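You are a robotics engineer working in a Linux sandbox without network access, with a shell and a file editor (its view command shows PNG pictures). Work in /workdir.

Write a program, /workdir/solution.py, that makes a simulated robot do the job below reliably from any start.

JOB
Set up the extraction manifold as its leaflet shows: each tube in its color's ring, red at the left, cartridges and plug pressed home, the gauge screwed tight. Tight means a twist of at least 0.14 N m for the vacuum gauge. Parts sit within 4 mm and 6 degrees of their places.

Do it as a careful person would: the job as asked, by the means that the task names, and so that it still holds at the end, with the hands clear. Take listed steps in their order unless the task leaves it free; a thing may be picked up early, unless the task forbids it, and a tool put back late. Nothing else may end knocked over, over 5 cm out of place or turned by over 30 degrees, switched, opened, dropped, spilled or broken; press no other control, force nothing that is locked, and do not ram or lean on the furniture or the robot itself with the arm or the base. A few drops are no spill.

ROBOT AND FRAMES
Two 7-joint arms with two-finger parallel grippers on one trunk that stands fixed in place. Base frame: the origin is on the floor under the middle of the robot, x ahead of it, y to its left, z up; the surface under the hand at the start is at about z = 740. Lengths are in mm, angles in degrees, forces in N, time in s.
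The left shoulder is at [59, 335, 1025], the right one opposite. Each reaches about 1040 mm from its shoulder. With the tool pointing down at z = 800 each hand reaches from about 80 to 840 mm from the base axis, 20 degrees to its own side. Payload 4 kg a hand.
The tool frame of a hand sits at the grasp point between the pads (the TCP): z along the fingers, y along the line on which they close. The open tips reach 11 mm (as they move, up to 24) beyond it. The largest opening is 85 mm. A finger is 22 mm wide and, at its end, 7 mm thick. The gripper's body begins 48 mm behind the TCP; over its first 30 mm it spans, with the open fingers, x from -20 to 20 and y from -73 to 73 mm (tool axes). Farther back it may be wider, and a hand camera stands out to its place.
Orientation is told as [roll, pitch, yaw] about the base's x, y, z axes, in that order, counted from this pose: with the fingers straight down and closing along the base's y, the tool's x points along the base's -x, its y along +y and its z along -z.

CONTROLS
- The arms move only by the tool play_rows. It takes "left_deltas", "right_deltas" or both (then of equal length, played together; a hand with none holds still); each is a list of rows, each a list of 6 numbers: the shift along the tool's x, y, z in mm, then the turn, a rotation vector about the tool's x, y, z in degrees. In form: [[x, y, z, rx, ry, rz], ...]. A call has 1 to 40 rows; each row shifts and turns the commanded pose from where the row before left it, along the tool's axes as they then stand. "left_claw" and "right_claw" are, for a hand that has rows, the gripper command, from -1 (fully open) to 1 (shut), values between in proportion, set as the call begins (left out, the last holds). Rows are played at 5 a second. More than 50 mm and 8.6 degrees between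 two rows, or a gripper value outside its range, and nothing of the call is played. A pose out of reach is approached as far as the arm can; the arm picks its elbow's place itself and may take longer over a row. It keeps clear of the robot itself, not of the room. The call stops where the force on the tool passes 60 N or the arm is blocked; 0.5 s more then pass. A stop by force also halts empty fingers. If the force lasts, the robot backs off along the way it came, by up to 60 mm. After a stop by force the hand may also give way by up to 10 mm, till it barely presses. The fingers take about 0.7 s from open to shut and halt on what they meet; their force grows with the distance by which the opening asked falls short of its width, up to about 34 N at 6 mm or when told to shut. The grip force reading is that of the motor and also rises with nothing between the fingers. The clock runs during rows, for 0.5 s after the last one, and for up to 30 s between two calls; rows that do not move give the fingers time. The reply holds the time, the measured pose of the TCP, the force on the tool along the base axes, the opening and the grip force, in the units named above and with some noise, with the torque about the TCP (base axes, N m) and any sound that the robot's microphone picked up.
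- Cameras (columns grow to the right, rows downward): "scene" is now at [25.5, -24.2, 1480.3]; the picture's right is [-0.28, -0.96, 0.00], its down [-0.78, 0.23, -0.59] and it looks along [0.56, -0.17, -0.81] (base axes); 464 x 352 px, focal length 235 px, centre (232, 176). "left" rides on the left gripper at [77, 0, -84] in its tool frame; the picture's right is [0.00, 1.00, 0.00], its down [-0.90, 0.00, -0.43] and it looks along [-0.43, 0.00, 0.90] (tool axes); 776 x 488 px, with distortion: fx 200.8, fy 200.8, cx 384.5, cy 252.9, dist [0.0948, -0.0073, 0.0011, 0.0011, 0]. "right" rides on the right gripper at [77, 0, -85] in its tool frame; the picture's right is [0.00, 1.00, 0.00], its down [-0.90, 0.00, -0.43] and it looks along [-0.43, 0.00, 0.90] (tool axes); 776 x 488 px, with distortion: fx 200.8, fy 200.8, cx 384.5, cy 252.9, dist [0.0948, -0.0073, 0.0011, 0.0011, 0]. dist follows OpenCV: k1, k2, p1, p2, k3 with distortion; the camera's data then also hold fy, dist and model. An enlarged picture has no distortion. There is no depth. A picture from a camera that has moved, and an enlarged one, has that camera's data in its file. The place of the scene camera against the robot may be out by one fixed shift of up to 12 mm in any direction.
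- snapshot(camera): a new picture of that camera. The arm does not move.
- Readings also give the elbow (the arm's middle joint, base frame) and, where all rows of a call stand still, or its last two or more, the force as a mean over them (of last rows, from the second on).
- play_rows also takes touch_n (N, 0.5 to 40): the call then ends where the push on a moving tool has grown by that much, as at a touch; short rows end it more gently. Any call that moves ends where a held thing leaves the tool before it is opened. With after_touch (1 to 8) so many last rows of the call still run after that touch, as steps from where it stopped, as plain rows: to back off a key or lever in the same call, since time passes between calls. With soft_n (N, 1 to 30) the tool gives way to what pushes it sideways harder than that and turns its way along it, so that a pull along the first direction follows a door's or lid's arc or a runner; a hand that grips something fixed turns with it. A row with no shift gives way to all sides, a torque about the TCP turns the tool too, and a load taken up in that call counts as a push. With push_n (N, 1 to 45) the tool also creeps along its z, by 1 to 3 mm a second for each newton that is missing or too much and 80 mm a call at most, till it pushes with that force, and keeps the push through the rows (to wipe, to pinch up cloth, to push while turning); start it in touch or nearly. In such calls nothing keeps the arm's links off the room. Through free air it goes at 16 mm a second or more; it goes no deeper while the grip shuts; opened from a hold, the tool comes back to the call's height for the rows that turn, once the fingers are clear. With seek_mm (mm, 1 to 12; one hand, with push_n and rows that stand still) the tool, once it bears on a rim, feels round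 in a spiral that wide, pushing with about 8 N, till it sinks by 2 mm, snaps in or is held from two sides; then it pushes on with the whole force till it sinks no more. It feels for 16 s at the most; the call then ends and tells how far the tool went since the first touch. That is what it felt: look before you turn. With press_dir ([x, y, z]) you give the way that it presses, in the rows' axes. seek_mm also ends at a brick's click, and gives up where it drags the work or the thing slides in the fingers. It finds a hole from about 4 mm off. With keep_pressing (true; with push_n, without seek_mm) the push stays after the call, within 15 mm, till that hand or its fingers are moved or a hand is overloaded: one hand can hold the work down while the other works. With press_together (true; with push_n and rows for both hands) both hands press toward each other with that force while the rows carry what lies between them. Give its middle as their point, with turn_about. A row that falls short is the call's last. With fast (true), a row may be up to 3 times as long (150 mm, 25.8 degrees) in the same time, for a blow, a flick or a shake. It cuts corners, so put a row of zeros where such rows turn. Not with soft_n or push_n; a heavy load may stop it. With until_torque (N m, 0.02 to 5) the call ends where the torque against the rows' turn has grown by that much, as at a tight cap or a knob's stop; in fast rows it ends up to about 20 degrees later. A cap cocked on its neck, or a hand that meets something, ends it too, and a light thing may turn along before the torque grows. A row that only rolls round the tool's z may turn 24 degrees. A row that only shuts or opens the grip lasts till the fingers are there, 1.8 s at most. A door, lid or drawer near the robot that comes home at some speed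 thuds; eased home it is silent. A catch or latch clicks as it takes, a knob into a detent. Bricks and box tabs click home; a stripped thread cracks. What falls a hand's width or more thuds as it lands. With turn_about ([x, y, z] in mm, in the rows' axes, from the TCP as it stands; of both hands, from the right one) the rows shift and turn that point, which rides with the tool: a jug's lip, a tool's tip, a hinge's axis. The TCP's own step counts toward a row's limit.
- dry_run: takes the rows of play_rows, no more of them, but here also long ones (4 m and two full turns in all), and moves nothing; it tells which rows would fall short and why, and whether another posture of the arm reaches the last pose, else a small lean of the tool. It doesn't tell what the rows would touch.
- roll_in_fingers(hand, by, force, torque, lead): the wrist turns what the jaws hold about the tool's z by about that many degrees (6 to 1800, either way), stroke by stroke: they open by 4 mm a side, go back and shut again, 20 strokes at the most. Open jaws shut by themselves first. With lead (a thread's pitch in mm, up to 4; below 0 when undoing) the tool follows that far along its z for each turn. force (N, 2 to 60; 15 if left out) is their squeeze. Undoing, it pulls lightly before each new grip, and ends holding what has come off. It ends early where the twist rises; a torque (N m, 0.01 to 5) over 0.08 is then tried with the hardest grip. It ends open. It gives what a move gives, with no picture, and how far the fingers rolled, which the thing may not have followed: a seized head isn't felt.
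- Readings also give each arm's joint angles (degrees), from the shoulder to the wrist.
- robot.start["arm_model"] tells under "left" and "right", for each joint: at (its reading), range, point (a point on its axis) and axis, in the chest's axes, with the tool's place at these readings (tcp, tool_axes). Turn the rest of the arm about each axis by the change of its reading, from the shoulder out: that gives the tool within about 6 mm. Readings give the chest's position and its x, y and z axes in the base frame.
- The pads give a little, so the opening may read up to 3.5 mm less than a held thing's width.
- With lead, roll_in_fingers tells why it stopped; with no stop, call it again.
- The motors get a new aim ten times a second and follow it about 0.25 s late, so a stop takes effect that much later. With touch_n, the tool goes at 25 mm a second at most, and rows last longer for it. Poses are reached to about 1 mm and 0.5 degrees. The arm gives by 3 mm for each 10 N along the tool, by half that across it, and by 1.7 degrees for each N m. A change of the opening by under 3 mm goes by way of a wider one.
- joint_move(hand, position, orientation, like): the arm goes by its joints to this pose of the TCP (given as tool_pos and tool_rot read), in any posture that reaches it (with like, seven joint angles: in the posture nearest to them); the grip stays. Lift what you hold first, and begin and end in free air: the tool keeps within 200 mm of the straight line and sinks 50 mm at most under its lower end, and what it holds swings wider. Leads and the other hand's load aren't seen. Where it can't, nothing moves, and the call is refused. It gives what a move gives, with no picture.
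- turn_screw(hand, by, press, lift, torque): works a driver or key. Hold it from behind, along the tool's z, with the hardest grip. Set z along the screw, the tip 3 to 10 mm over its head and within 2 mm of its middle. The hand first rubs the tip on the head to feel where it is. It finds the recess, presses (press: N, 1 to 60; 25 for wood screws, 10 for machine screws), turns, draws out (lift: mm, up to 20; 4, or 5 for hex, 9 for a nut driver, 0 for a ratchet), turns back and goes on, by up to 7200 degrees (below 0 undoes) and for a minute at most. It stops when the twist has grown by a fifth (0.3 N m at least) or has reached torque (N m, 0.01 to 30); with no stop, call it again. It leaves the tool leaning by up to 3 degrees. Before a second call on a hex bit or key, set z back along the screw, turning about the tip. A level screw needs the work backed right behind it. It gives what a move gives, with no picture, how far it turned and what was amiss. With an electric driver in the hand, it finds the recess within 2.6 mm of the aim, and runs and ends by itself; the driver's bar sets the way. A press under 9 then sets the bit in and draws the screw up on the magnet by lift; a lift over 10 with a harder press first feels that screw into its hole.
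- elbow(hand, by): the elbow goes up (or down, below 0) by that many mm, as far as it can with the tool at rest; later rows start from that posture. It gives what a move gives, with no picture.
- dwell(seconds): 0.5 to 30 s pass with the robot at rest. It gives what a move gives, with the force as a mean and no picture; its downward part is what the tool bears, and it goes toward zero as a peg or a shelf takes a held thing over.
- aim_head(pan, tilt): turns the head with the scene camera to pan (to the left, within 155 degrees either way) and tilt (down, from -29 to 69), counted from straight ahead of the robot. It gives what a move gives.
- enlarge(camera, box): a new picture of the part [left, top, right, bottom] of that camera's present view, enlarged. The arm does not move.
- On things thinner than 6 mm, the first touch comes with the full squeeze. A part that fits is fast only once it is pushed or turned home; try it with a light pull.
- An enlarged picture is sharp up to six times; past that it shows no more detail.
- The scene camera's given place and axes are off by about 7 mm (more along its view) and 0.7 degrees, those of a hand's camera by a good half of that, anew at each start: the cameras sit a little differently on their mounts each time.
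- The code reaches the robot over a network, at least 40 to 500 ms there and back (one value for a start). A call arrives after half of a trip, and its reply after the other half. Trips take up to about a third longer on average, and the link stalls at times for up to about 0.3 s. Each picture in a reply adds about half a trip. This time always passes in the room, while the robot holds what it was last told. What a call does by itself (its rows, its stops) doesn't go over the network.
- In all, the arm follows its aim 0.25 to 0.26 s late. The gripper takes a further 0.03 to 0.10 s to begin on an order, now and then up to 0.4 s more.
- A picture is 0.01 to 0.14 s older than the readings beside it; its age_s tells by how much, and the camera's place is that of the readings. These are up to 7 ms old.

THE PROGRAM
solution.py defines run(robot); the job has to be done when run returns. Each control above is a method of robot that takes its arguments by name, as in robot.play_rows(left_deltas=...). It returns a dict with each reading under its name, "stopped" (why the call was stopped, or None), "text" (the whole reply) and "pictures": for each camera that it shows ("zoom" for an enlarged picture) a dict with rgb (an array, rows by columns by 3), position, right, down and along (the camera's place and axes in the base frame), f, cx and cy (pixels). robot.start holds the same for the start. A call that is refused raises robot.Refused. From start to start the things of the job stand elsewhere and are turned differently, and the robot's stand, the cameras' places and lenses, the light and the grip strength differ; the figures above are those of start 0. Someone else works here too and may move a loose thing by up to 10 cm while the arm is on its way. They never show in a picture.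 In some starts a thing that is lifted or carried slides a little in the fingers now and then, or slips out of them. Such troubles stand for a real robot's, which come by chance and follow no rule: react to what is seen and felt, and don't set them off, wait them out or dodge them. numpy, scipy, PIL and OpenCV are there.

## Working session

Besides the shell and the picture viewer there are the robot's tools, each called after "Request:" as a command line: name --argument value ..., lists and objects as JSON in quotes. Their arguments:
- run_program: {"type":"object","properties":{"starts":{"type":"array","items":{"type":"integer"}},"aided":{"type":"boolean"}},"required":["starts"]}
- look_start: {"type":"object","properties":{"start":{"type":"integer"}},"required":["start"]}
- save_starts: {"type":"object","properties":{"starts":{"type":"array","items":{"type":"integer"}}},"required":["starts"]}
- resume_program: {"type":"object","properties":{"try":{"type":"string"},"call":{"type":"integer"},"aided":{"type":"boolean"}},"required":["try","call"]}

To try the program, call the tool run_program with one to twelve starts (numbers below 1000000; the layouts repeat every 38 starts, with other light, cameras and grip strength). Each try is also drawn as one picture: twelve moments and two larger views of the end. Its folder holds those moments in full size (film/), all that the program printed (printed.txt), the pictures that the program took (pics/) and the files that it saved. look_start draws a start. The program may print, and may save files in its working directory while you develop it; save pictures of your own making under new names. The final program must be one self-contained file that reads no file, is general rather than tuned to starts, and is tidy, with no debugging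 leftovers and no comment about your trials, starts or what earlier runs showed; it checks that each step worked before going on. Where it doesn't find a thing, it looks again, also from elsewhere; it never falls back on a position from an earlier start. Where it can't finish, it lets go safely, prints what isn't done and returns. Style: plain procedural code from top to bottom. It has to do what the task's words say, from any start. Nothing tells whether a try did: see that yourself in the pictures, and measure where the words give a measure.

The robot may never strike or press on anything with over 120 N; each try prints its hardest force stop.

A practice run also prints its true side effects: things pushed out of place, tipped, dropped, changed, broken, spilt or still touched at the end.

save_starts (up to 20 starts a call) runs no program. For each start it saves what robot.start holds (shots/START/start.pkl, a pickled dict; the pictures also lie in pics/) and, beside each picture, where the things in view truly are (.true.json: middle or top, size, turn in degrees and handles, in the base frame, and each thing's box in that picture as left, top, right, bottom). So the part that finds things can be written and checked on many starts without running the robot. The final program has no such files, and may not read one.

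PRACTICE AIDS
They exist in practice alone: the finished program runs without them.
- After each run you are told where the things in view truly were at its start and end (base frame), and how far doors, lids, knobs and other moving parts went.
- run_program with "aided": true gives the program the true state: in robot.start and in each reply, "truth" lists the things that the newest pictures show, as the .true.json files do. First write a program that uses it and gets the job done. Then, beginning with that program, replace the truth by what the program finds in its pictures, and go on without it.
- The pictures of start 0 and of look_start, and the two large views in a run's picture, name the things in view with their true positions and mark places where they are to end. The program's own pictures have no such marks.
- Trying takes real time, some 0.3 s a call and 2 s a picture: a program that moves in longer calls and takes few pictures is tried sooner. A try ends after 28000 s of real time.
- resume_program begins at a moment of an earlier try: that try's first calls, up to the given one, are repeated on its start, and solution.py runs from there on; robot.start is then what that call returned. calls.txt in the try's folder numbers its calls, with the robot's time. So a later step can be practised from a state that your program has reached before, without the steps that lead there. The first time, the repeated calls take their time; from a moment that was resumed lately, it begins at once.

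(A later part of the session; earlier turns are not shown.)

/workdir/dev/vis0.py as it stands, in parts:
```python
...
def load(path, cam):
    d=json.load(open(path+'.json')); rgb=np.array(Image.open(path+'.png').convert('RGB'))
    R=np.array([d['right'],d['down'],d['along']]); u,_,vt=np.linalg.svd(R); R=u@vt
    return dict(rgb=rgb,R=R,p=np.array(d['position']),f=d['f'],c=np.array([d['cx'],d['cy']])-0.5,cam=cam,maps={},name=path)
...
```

View /workdir/pics/a.png

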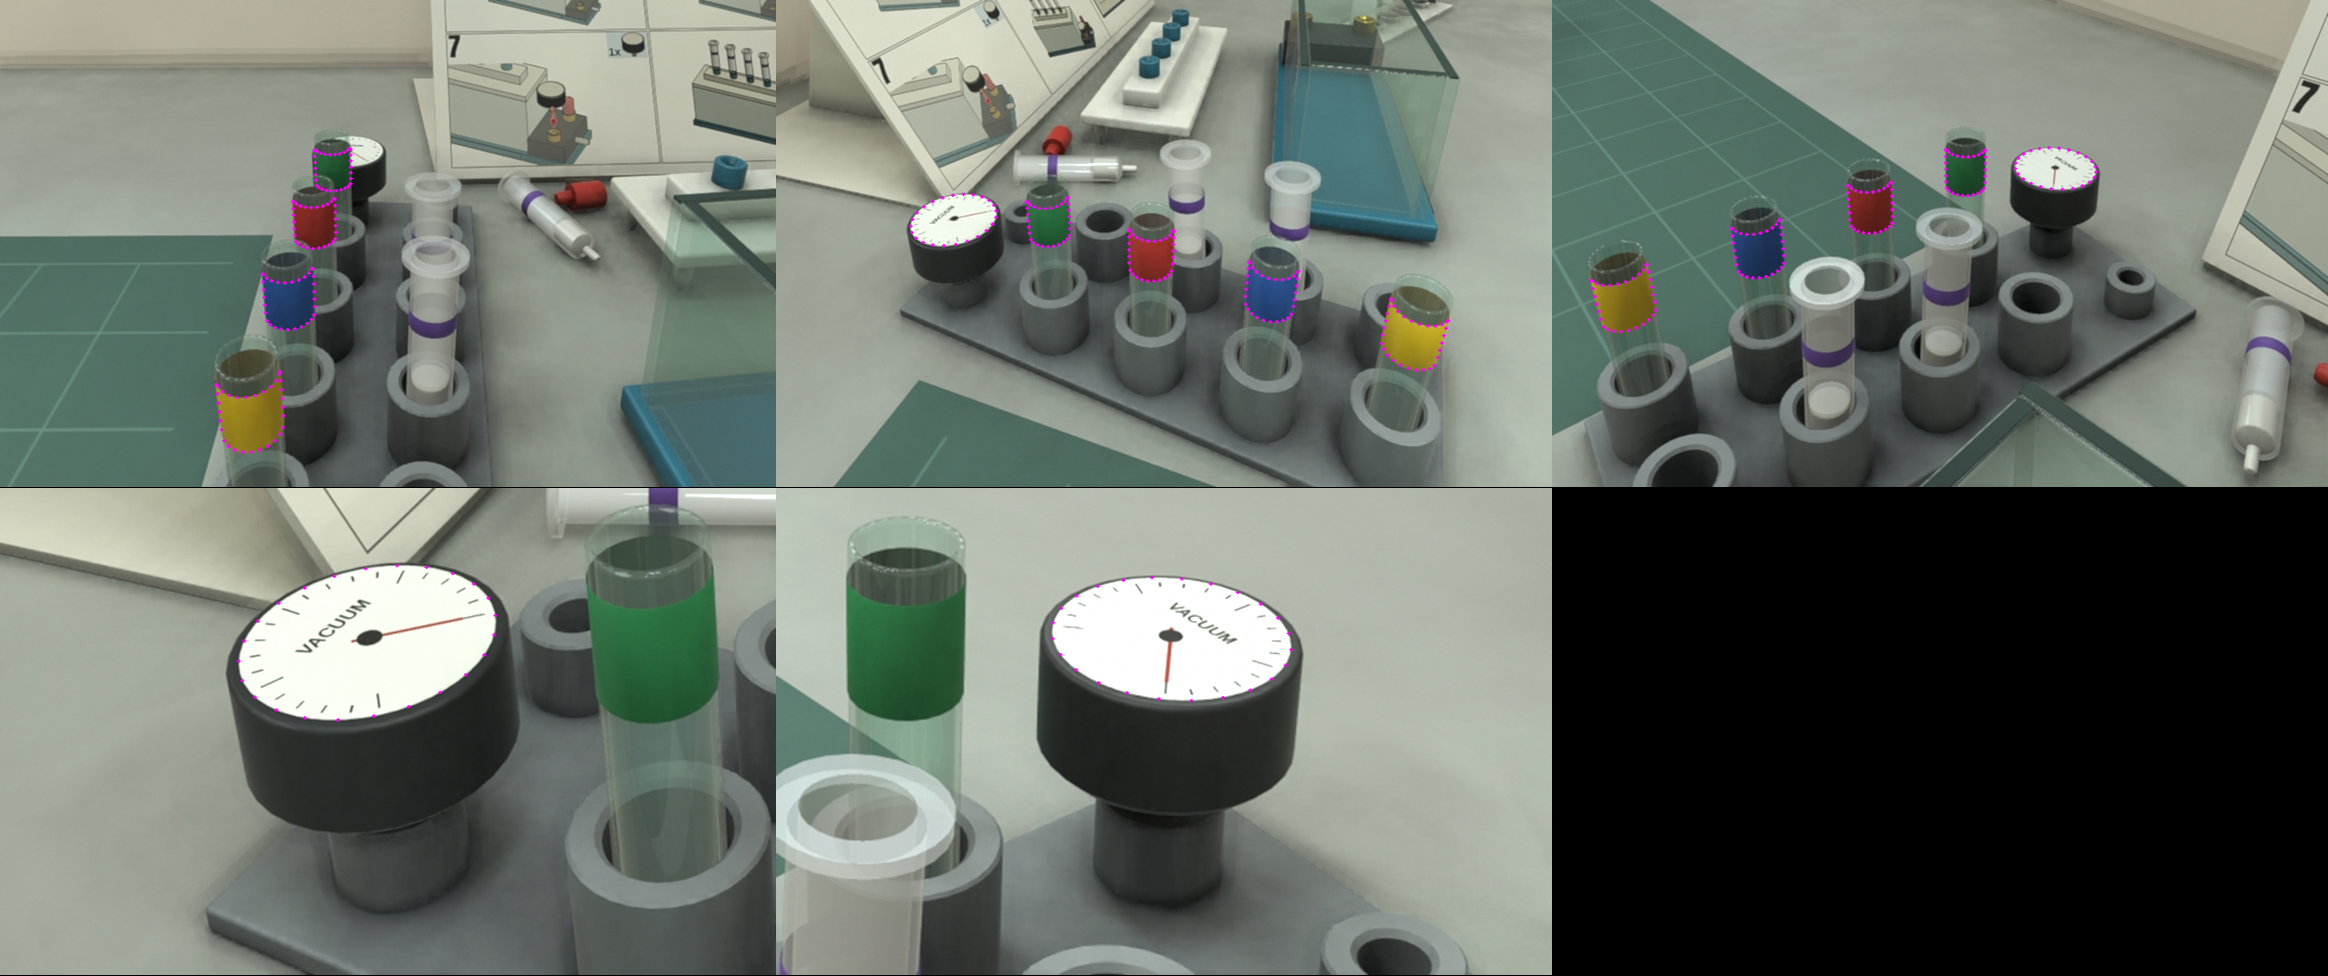

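```bash
cd /workdir
mkdir -p src; cat > src/10_head.py <<'EOF'
"""Sets up the solid phase extraction manifold as its leaflet shows.

Order of work: rack into the tank (red ring away from the valve block), the four tubes, the lid,
the four cartridges, the vent plug in the rear port, the vacuum gauge in the front port.
Things are found by fitting outline models to the hand cameras' pictures. Grips and paths are
chosen against a model of the arms and the bench. Lengths are in mm, poses are 4 x 4 matrices.
"""
import itertools

import cv2
import numpy as np
from scipy.optimize import least_squares
from scipy.spatial.transform import Rotation

TABLE = 740.0
HANDS = ("left", "right")
UP = np.array([0.0, 0.0, 1.0])
FINGERS_DOWN = np.diag([-1.0, 1.0, -1.0, 1.0])

state = {}      # the robot, its newest readings, its cameras and its arms
things = {}     # name -> kind, pose, and whether it is held or in its place


class Setback(Exception):
    """A step did not work out; it may be tried again."""


# ---------------------------------------------------------------- poses

def shift(x=0.0, y=0.0, z=0.0):
    x, y, z = np.broadcast_arrays(x, y, z)
    pose = np.tile(np.eye(4), x.shape + (1, 1))
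    pose[..., :3, 3] = np.stack([x, y, z], -1)
    return pose


def turn(axis, degrees):
    angle = np.radians(np.asarray(degrees, float))
    i, j = {"x": (1, 2), "y": (2, 0), "z": (0, 1)}[axis]
    pose = np.tile(np.eye(4), angle.shape + (1, 1))
    pose[..., i, i] = pose[..., j, j] = np.cos(angle)
    pose[..., j, i] = np.sin(angle)
    pose[..., i, j] = -np.sin(angle)
    return pose


def nudge(step):
    """The pose of a shift (mm) and a rotation vector (degrees)."""
    pose = shift(*step[:3])
    pose[:3, :3] = cv2.Rodrigues(np.radians(np.array(step[3:6], float)))[0]
    return pose


def step_between(a, b):
    change = np.linalg.inv(a) @ b
    return np.r_[change[:3, 3], Rotation.from_matrix(change[:3, :3]).as_rotvec(degrees=True)]


def carry(pose, points):
    return np.asarray(points, float) @ np.swapaxes(pose[..., :3, :3], -1, -2) + pose[..., None, :3, 3]


def spot(pose, x=0.0, y=0.0, z=0.0):
    return pose[..., :3, :3] @ np.array([x, y, z]) + pose[..., :3, 3]


def norm(v):
    return np.linalg.norm(v, axis=-1)


def unit(v):
    return v / (norm(v)[..., None] + 1e-9)


def dot(a, b):
    return (a * b).sum(-1)


def yaw_of(pose):
    return np.degrees(np.arctan2(pose[1, 0], pose[0, 0]))


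def tilt_of(pose):
    return np.degrees(np.arccos(np.clip(pose[..., 2, 2], -1, 1)))


def along(origin, axis):
    """A pose with this origin and z axis whose y axis is level."""
    heading = np.degrees(np.arctan2(axis[..., 1], axis[..., 0]))
    tilt = np.degrees(np.arccos(np.clip(axis[..., 2], -1, 1)))
    return shift(*np.moveaxis(origin, -1, 0)) @ turn("z", heading) @ turn("y", tilt)


def grid(*axes):
    return np.array(list(itertools.product(*axes)), float).T

EOF
cat > src/40_arm.py <<'EOF'

# ---------------------------------------------------------------- the arms

JOINT_SIGNS = {"left": np.array([-1, 1, 1, 1, 1, 1, 1]), "right": np.array([1, 1, -1, 1, -1, 1, -1])}


def chain(hand, joints):
    """Tool pose, wrist and elbow for joint readings."""
    arm = state["arm"][hand]
    q = np.moveaxis(np.asarray(joints, float) * JOINT_SIGNS[hand], -1, 0)
    elbow = shift(*arm["shoulder"]) @ turn("z", q[0]) @ turn("y", q[1]) @ turn("z", q[2]) @ shift(z=arm["upper"])
    wrist = elbow @ turn("y", q[3]) @ turn("z", q[4]) @ shift(z=arm["fore"])
    tool = wrist @ turn("y", q[5]) @ turn("z", q[6] + arm["roll"]) @ shift(z=arm["hand"])
    return tool, spot(wrist), spot(elbow)


def learn_arms(start):
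    state["arm"] = {}
    for hand in HANDS:
        model = start["arm_model"][hand]
        points = np.array(model["point"]) @ np.array(start["chest axes"]) + start["chest position"]
        arm = state["arm"][hand] = {
            "shoulder": points[1], "upper": norm(points[3] - points[1]), "fore": norm(points[5] - points[3]),
            "hand": norm(np.array(model["tcp"]) - model["point"][5]), "range": np.array(model["range"]), "roll": 0.0}
        arm["roll"] = yaw_of(np.linalg.inv(chain(hand, model["at"])[0]) @ tool_pose(hand))


def postures(hand, tools):
    """Joint readings for tool poses, for several elbow places and both wrist bends, with a cost for each."""
    arm = state["arm"][hand]
    side = 1 if hand == "left" else -1
    swing, bend = grid([-30, -15, 0, 15, 30, 45, 60], [1, -1])
    reach = spot(tools, z=-arm["hand"]) - arm["shoulder"]
    span, ahead = norm(reach), unit(reach)
    a, b = arm["upper"], arm["fore"]
    foot = np.clip((a * a - b * b + span * span) / (2 * span), -a, a)
    top = unit(UP - ahead * ahead[:, 2:])
    out = (np.cos(np.radians(swing))[:, None] * top[:, None]
           + side * np.sin(np.radians(swing))[:, None] * np.cross(top, ahead)[:, None])
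    upper = ahead[:, None] * foot[:, None, None] + out * np.sqrt(a * a - foot * foot)[:, None, None]
    frame = along(np.zeros(3), unit(upper))
    fore = np.einsum("nkji,nkj->nki", frame[..., :3, :3], unit(reach[:, None] - upper))
    frame = frame @ along(np.zeros(3), fore)
    rest = np.swapaxes(frame, -1, -2)[..., :3, :3] @ (tools @ turn("z", -arm["roll"]))[:, None, :3, :3]
    q = np.degrees(np.stack([
        np.arctan2(upper[..., 1], upper[..., 0]), np.arccos(np.clip(upper[..., 2] / a, -1, 1)),
        np.arctan2(fore[..., 1], fore[..., 0]), np.arccos(np.clip(fore[..., 2], -1, 1)),
        np.arctan2(bend * rest[..., 1, 2], bend * rest[..., 0, 2]), bend * np.arccos(np.clip(rest[..., 2, 2], -1, 1)),
        np.arctan2(bend * rest[..., 2, 1], -bend * rest[..., 2, 0])], -1)) * JOINT_SIGNS[hand]
    room = np.minimum(q - arm["range"][:, 0], arm["range"][:, 1] - q)
    room[..., 3] = np.minimum(q[..., 3] - 12, room[..., 3])
    room[..., 5] = np.minimum(np.abs(q[..., 5]) - 5, room[..., 5])
    room[..., [4, 6]] -= 6
    cost = (np.clip(1 - room / 25, 0, None) ** 2).sum(-1) * 3 + ((swing - 10) / 40) ** 2
    cost += (q[..., 0] / 90) ** 4 + (q[..., 2] / 110) ** 4 + 0.5 * (bend < 0)
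    return q, np.where((room.min(-1) > 6) & (upper[..., 2] > 60), cost, np.inf)


def solve_arm(hand, stations):
    """The best posture for each run of tool poses (runs, stations, 4, 4): joints at each station, and cost."""
    runs, count = stations.shape[:2]
    q, cost = postures(hand, stations.reshape(-1, 4, 4))
    q, cost = q.reshape(runs, count, -1, 7), cost.reshape(runs, count, -1).max(1)
    if count > 1:
        cost[np.abs(np.diff(q, axis=1)).max((1, 3)) > 50] = np.inf
    best = cost.argmin(1)
    return q[np.arange(runs), :, best], cost[np.arange(runs), best]

EOF
cat > dev/t_kin.py <<'EOF'
exec(open('src/10_head.py').read()); exec(open('src/40_arm.py').read())
import pickle
np.set_printoptions(suppress=True,precision=1,linewidth=160)
def tool_pose(hand):
    r=state['reading']; P=shift(*r[hand+'_tool_pos']); P[:3,:3]=Rotation.from_euler('xyz',r[hand+'_tool_rot'],degrees=True).as_matrix(); return P@FINGERS_DOWN
for s in range(0,38,6):
    d=pickle.load(open(f'shots/{s}/start.pkl','rb')); state['reading']=d; learn_arms(d)
    for h in HANDS:
        a=state['arm'][h]; T,w,e=chain(h,d[h+'_joint angles'])
        print(s,h,a['shoulder'],round(a['upper'],1),round(a['fore'],1),round(a['hand'],1),round(a['roll'],1),step_between(T,tool_pose(h)),e-d[h+'_elbow'])
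d=pickle.load(open(f'shots/0/start.pkl','rb')); state['reading']=d; learn_arms(d)
for h,q in (('left',[3.3,62.6,-69.0,117.3,72.5,60.2,68.8]),('left',[13.1,11,-9,103.2,1.7,66,7.3]),('right',[-13.0,118.5,-175.0,123.5,78.8,110.7,174.7]),('right',[-50.9,58.6,-112.9,106.3,52.9,99.5,114.7])):
    T=chain(h,q)[0]; print(spot(T),Rotation.from_matrix((T@FINGERS_DOWN)[:3,:3]).as_euler('xyz',degrees=True))
    Q,c=solve_arm(h,T[None,None]); print(Q,c,step_between(chain(h,Q[0,0])[0],T))
EOF
python3 dev/t_kin.py
python3 -c "
from PIL import Image
import pickle, numpy as np
im=Image.new('RGB',(388*5,200*6))
for i in range(30):
    s=i+8
    d=pickle.load(open(f'shots/{s}/start.pkl','rb'))
    im.paste(Image.fromarray(d['pictures']['right' if i%2 else 'left']['rgb'][::-1,::-1]).crop((0,88,776,488)).resize((388,200)),((i%5)*388,(i//5)*200))
im.save('pics/a.png')
"
```

```text
0 left [  59.3  335.1 1024.9] 420.8 314.4 309.5 -180.0 [ 3.7 -6.  -1.6  0.  -0.  -0.1] [ 4.2 -2.3  0.5]
0 right [  57.1 -334.8 1024.9] 420.8 314.4 309.5 -180.0 [ 9.8  4.4 -6.6  0.   0.1  0. ] [ 5.5 -0.1 -5.5]
6 left [  57.   334.4 1024.9] 420.9 314.4 309.5 -180.0 [ 8.8 -5.7 -3.8  0.   0.   0.1] [ 6.   1.5 -2.5]
6 right [  60.  -335.5 1024.9] 420.8 314.4 309.5 180.0 [ 7.3  4.5 -2.9 -0.  -0.1 -0. ] [ 3.8  0.2 -1.5]
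12 left [  59.1  335.2 1024.6] 420.8 314.4 309.5 179.9 [ 3.9 -5.3 -1.9 -0.  -0.  -0. ] [ 3.2  1.  -1.1]
12 right [  58.8 -335.3 1024.6] 420.8 314.4 309.5 -180.0 [ 8.6  4.4 -2.5 -0.   0.   0.1] [ 4.  -1.5  1.3]
18 left [  59.9  335.4 1024.7] 420.7 314.4 309.5 -180.0 [ 6.4 -4.6 -1.6 -0.   0.  -0. ] [ 2.5 -1.4 -0.3]
18 right [  57.8 -334.8 1024.7] 420.8 314.4 309.5 180.0 [10.2  3.3 -6.7  0.1 -0.   0.1] [ 7.7  2.9 -4.9]
24 left [  61.9  335.  1024.9] 420.7 314.4 309.5 180.0 [ 5.8 -4.3 -2.5 -0.   0.1  0. ] [ 4.  -3.2 -2. ]
24 right [  63.3 -334.2 1024.9] 420.8 314.4 309.5 -180.0 [-8.8  6.2  3.9  0.   0.1 -0. ] [-8.4  1.7  2.3]
30 left [  60.1  335.4 1024.7] 420.7 314.4 309.5 -180.0 [ 4.5 -6.  -0.4  0.   0.1 -0. ] [0.3 1.3 0.7]
30 right [  59.9 -335.4 1024.7] 420.7 314.5 309.5 -180.0 [ 8.1  3.9 -2.8  0.   0.1  0. ] [ 3.  -1.1 -2.1]
36 left [  60.5  335.4 1024.8] 420.8 314.4 309.5 -180.0 [ 7.3 -4.  -2.  -0.   0.1  0. ] [ 1.9 -0.1  2.8]
36 right [  57.6 -334.7 1024.8] 420.8 314.4 309.5 -180.0 [ 8.8  5.1 -4.2  0.1  0.1  0. ] [ 7.3 -1.9 -2.1]
[335.5  56.7 753.8] [-0.2 -0.   0.4]
[[[ 28.9  41.2 -23.  117.3  33.4  27.6 102.8]]] [0.1] [ 0.  0. -0.  0. -0.  0.]
[ 401.7  205.5 1000.3] [  0.2  -0.  150. ]
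[[[-19.5  15.4 -50.5 103.2  12.6  67.4  -4.9]]] [0.1] [-0. -0. -0.  0.  0.  0.]
[ 400.1 -111.1 1001.2] [  1.9 -64.1  86.9]
[[[-32.6  28.3 -31.3 123.5 -63.2  58.7 -40. ]]] [0.1] [-0.  0. -0.  0.  0. -0.]
[ 414.  -330.   988.9] [ 0.4 -0.1 -0. ]
[[[-54.9  24.1 -75.9 106.3  24.7  69.1 151. ]]] [0.8] [ 0. -0. -0.  0. -0. -0.]
```

View /workdir/pics/a.png

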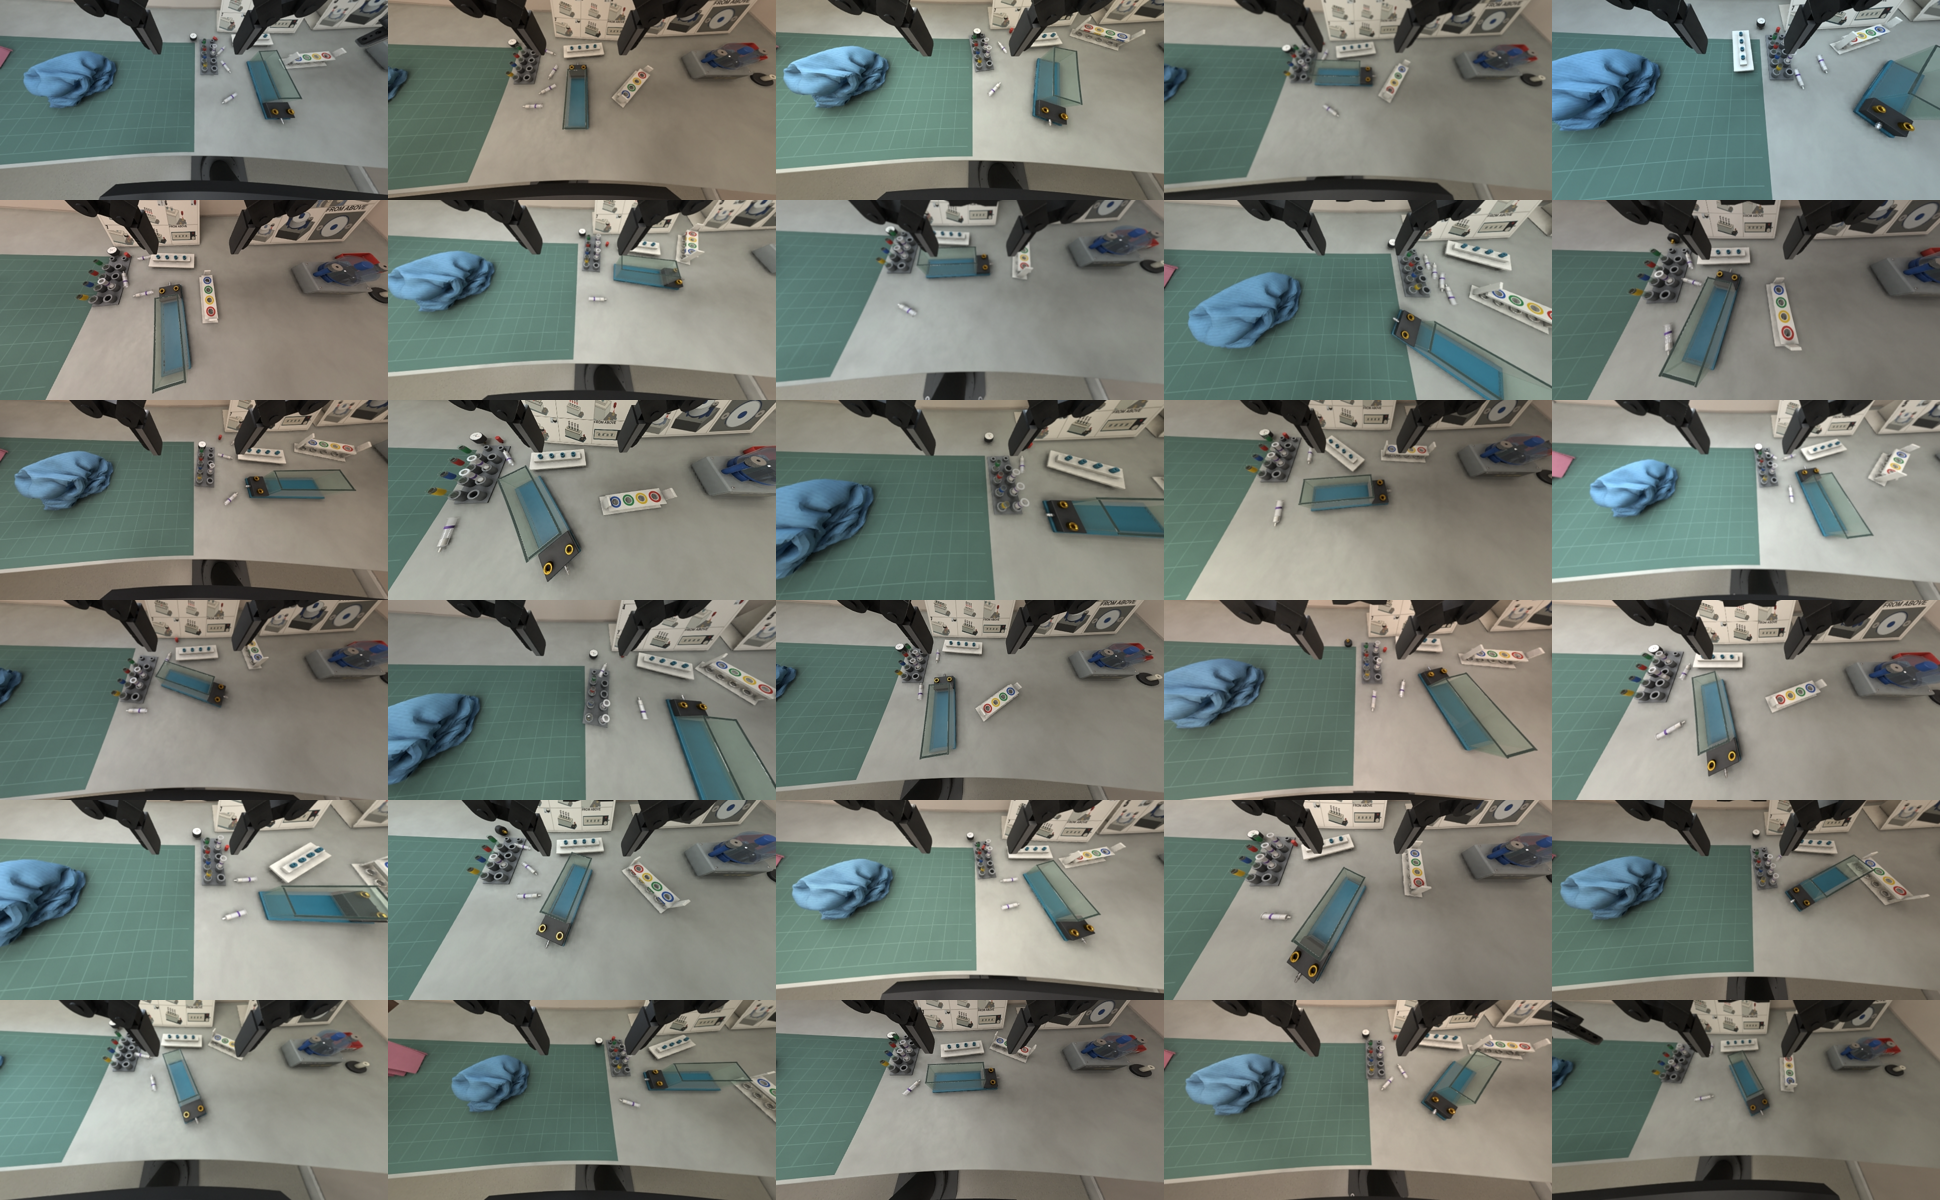

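```bash
cd /workdir; cat > dev/survey_prog.py <<'EOF'
def note(reply):
    state["reading"] = reply
    return reply
def tool_pose(hand):
    pose = shift(*state["reading"][hand + "_tool_pos"])
    pose[:3, :3] = Rotation.from_euler("xyz", state["reading"][hand + "_tool_rot"], degrees=True).as_matrix()
    return pose @ FINGERS_DOWN
def aim(eye, target, yaw):
    sight = unit(np.array(target, float) - eye)
    pose = nudge(np.r_[eye, Rotation.align_vectors([sight], [-UP])[0].as_rotvec(degrees=True)])
    return pose @ turn("z", yaw) @ FINGERS_DOWN @ turn("y", 8) @ shift(-77, 0, 85)
def swing(hand, pose, joints):
    rpy = Rotation.from_matrix((pose @ FINGERS_DOWN)[:3, :3]).as_euler("xyz", degrees=True)
    return note(state["robot"].joint_move(hand=hand, position=spot(pose).tolist(), orientation=rpy.tolist(), like=joints.tolist()))
PARK = {"left": shift(330, 480, 1080) @ turn("z", 150) @ FINGERS_DOWN, "right": shift(330, -600, 1080) @ turn("z", -170) @ FINGERS_DOWN}
SURVEY = {"right": [((430, -330, 1150), (580, -330), -20), ((480, -40, 1130), (600, -80), -80), ((640, -200, 1150), (560, -170), 180), ((530, -450, 1130), (590, -290), 100)],
          "left": [((450, -80, 1130), (540, -30), 80), ((500, 120, 1150), (650, 90), 20), ((650, 30, 1150), (560, 20), 180), ((600, 270, 1100), (650, 60), -100)]}
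def run(robot):
    state["robot"] = robot; note(robot.start); learn_arms(robot.start)
    log = open('log.txt', 'w')
    def go(h, T):
        q, c = solve_arm(h, T[None, None]); t = state['reading']['t']; q0=np.array(state['reading'][h + '_joint angles'])
        r = swing(h, T, q[0, 0])
        print(h, c.round(1), 'dt', round(r['t'] - t, 1), 'dq', np.abs(q0-q[0,0]).max().round(), (np.array(r[h + '_joint angles']) - q[0, 0]).round(), step_between(T, tool_pose(h)).round(1), r['stopped'], file=log)
    go('left', PARK['left'])
    for h in ('right', 'left'):
        for eye, target, yaw in SURVEY[h]:
            go(h, aim(np.array(eye, float), (*target, 760), yaw))
            robot.enlarge(camera=h, box=[175, 33, 595, 297])
        if h == 'right': go(h, PARK[h])
    log.close()
EOF
cat src/10_head.py src/40_arm.py dev/survey_prog.py > solution.py
python3 -c "
exec(open('solution.py').read())
import pickle
np.set_printoptions(suppress=True,precision=0,linewidth=160)
d=pickle.load(open('shots/0/start.pkl','rb')); note(d); learn_arms(d)
for h in HANDS:
    for T in [PARK[h]]+[aim(np.array(e,float),(*t,760),y) for e,t,y in SURVEY[h]]:
        q,c=solve_arm(h,T[None,None]); print(h,spot(T),q[0,0],round(c[0],1))
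"
```

```text
left [ 330.  480. 1080.] [ 58.  10.  98. 101. -10.  81.  71.] 1.2
left [ 482.   -5. 1049.] [ 27.  28. -28.  74.  23.  74.  45.] 0.0
left [ 591.  136. 1082.] [  3.  26. -28.  71.  13.  71. 131.] 0.0
left [ 566.   28. 1072.] [ 25.  47. -18.  32.   9. 106. -35.] 1.1
left [ 598.  166. 1052.] [-11.  28. -28.  76.  -9.  64. -90.] 0.0
right [ 330. -600. 1080.] [-44.  10.  -0.  90.   0.  81.  54.] 0.1
right [ 521. -352. 1083.] [-41.  15. -47.  89.  10.  68. 154.] 0.5
right [ 519. -113. 1050.] [  3.  20. -37.  87.  23.  63.  56.] 0.0
right [ 558. -193. 1070.] [  1.  33. -24.  60.   7.  92. -22.] 0.0
right [ 531. -354. 1067.] [-13.  17.  -0.  85. -18.  72. -63.] 0.1
```

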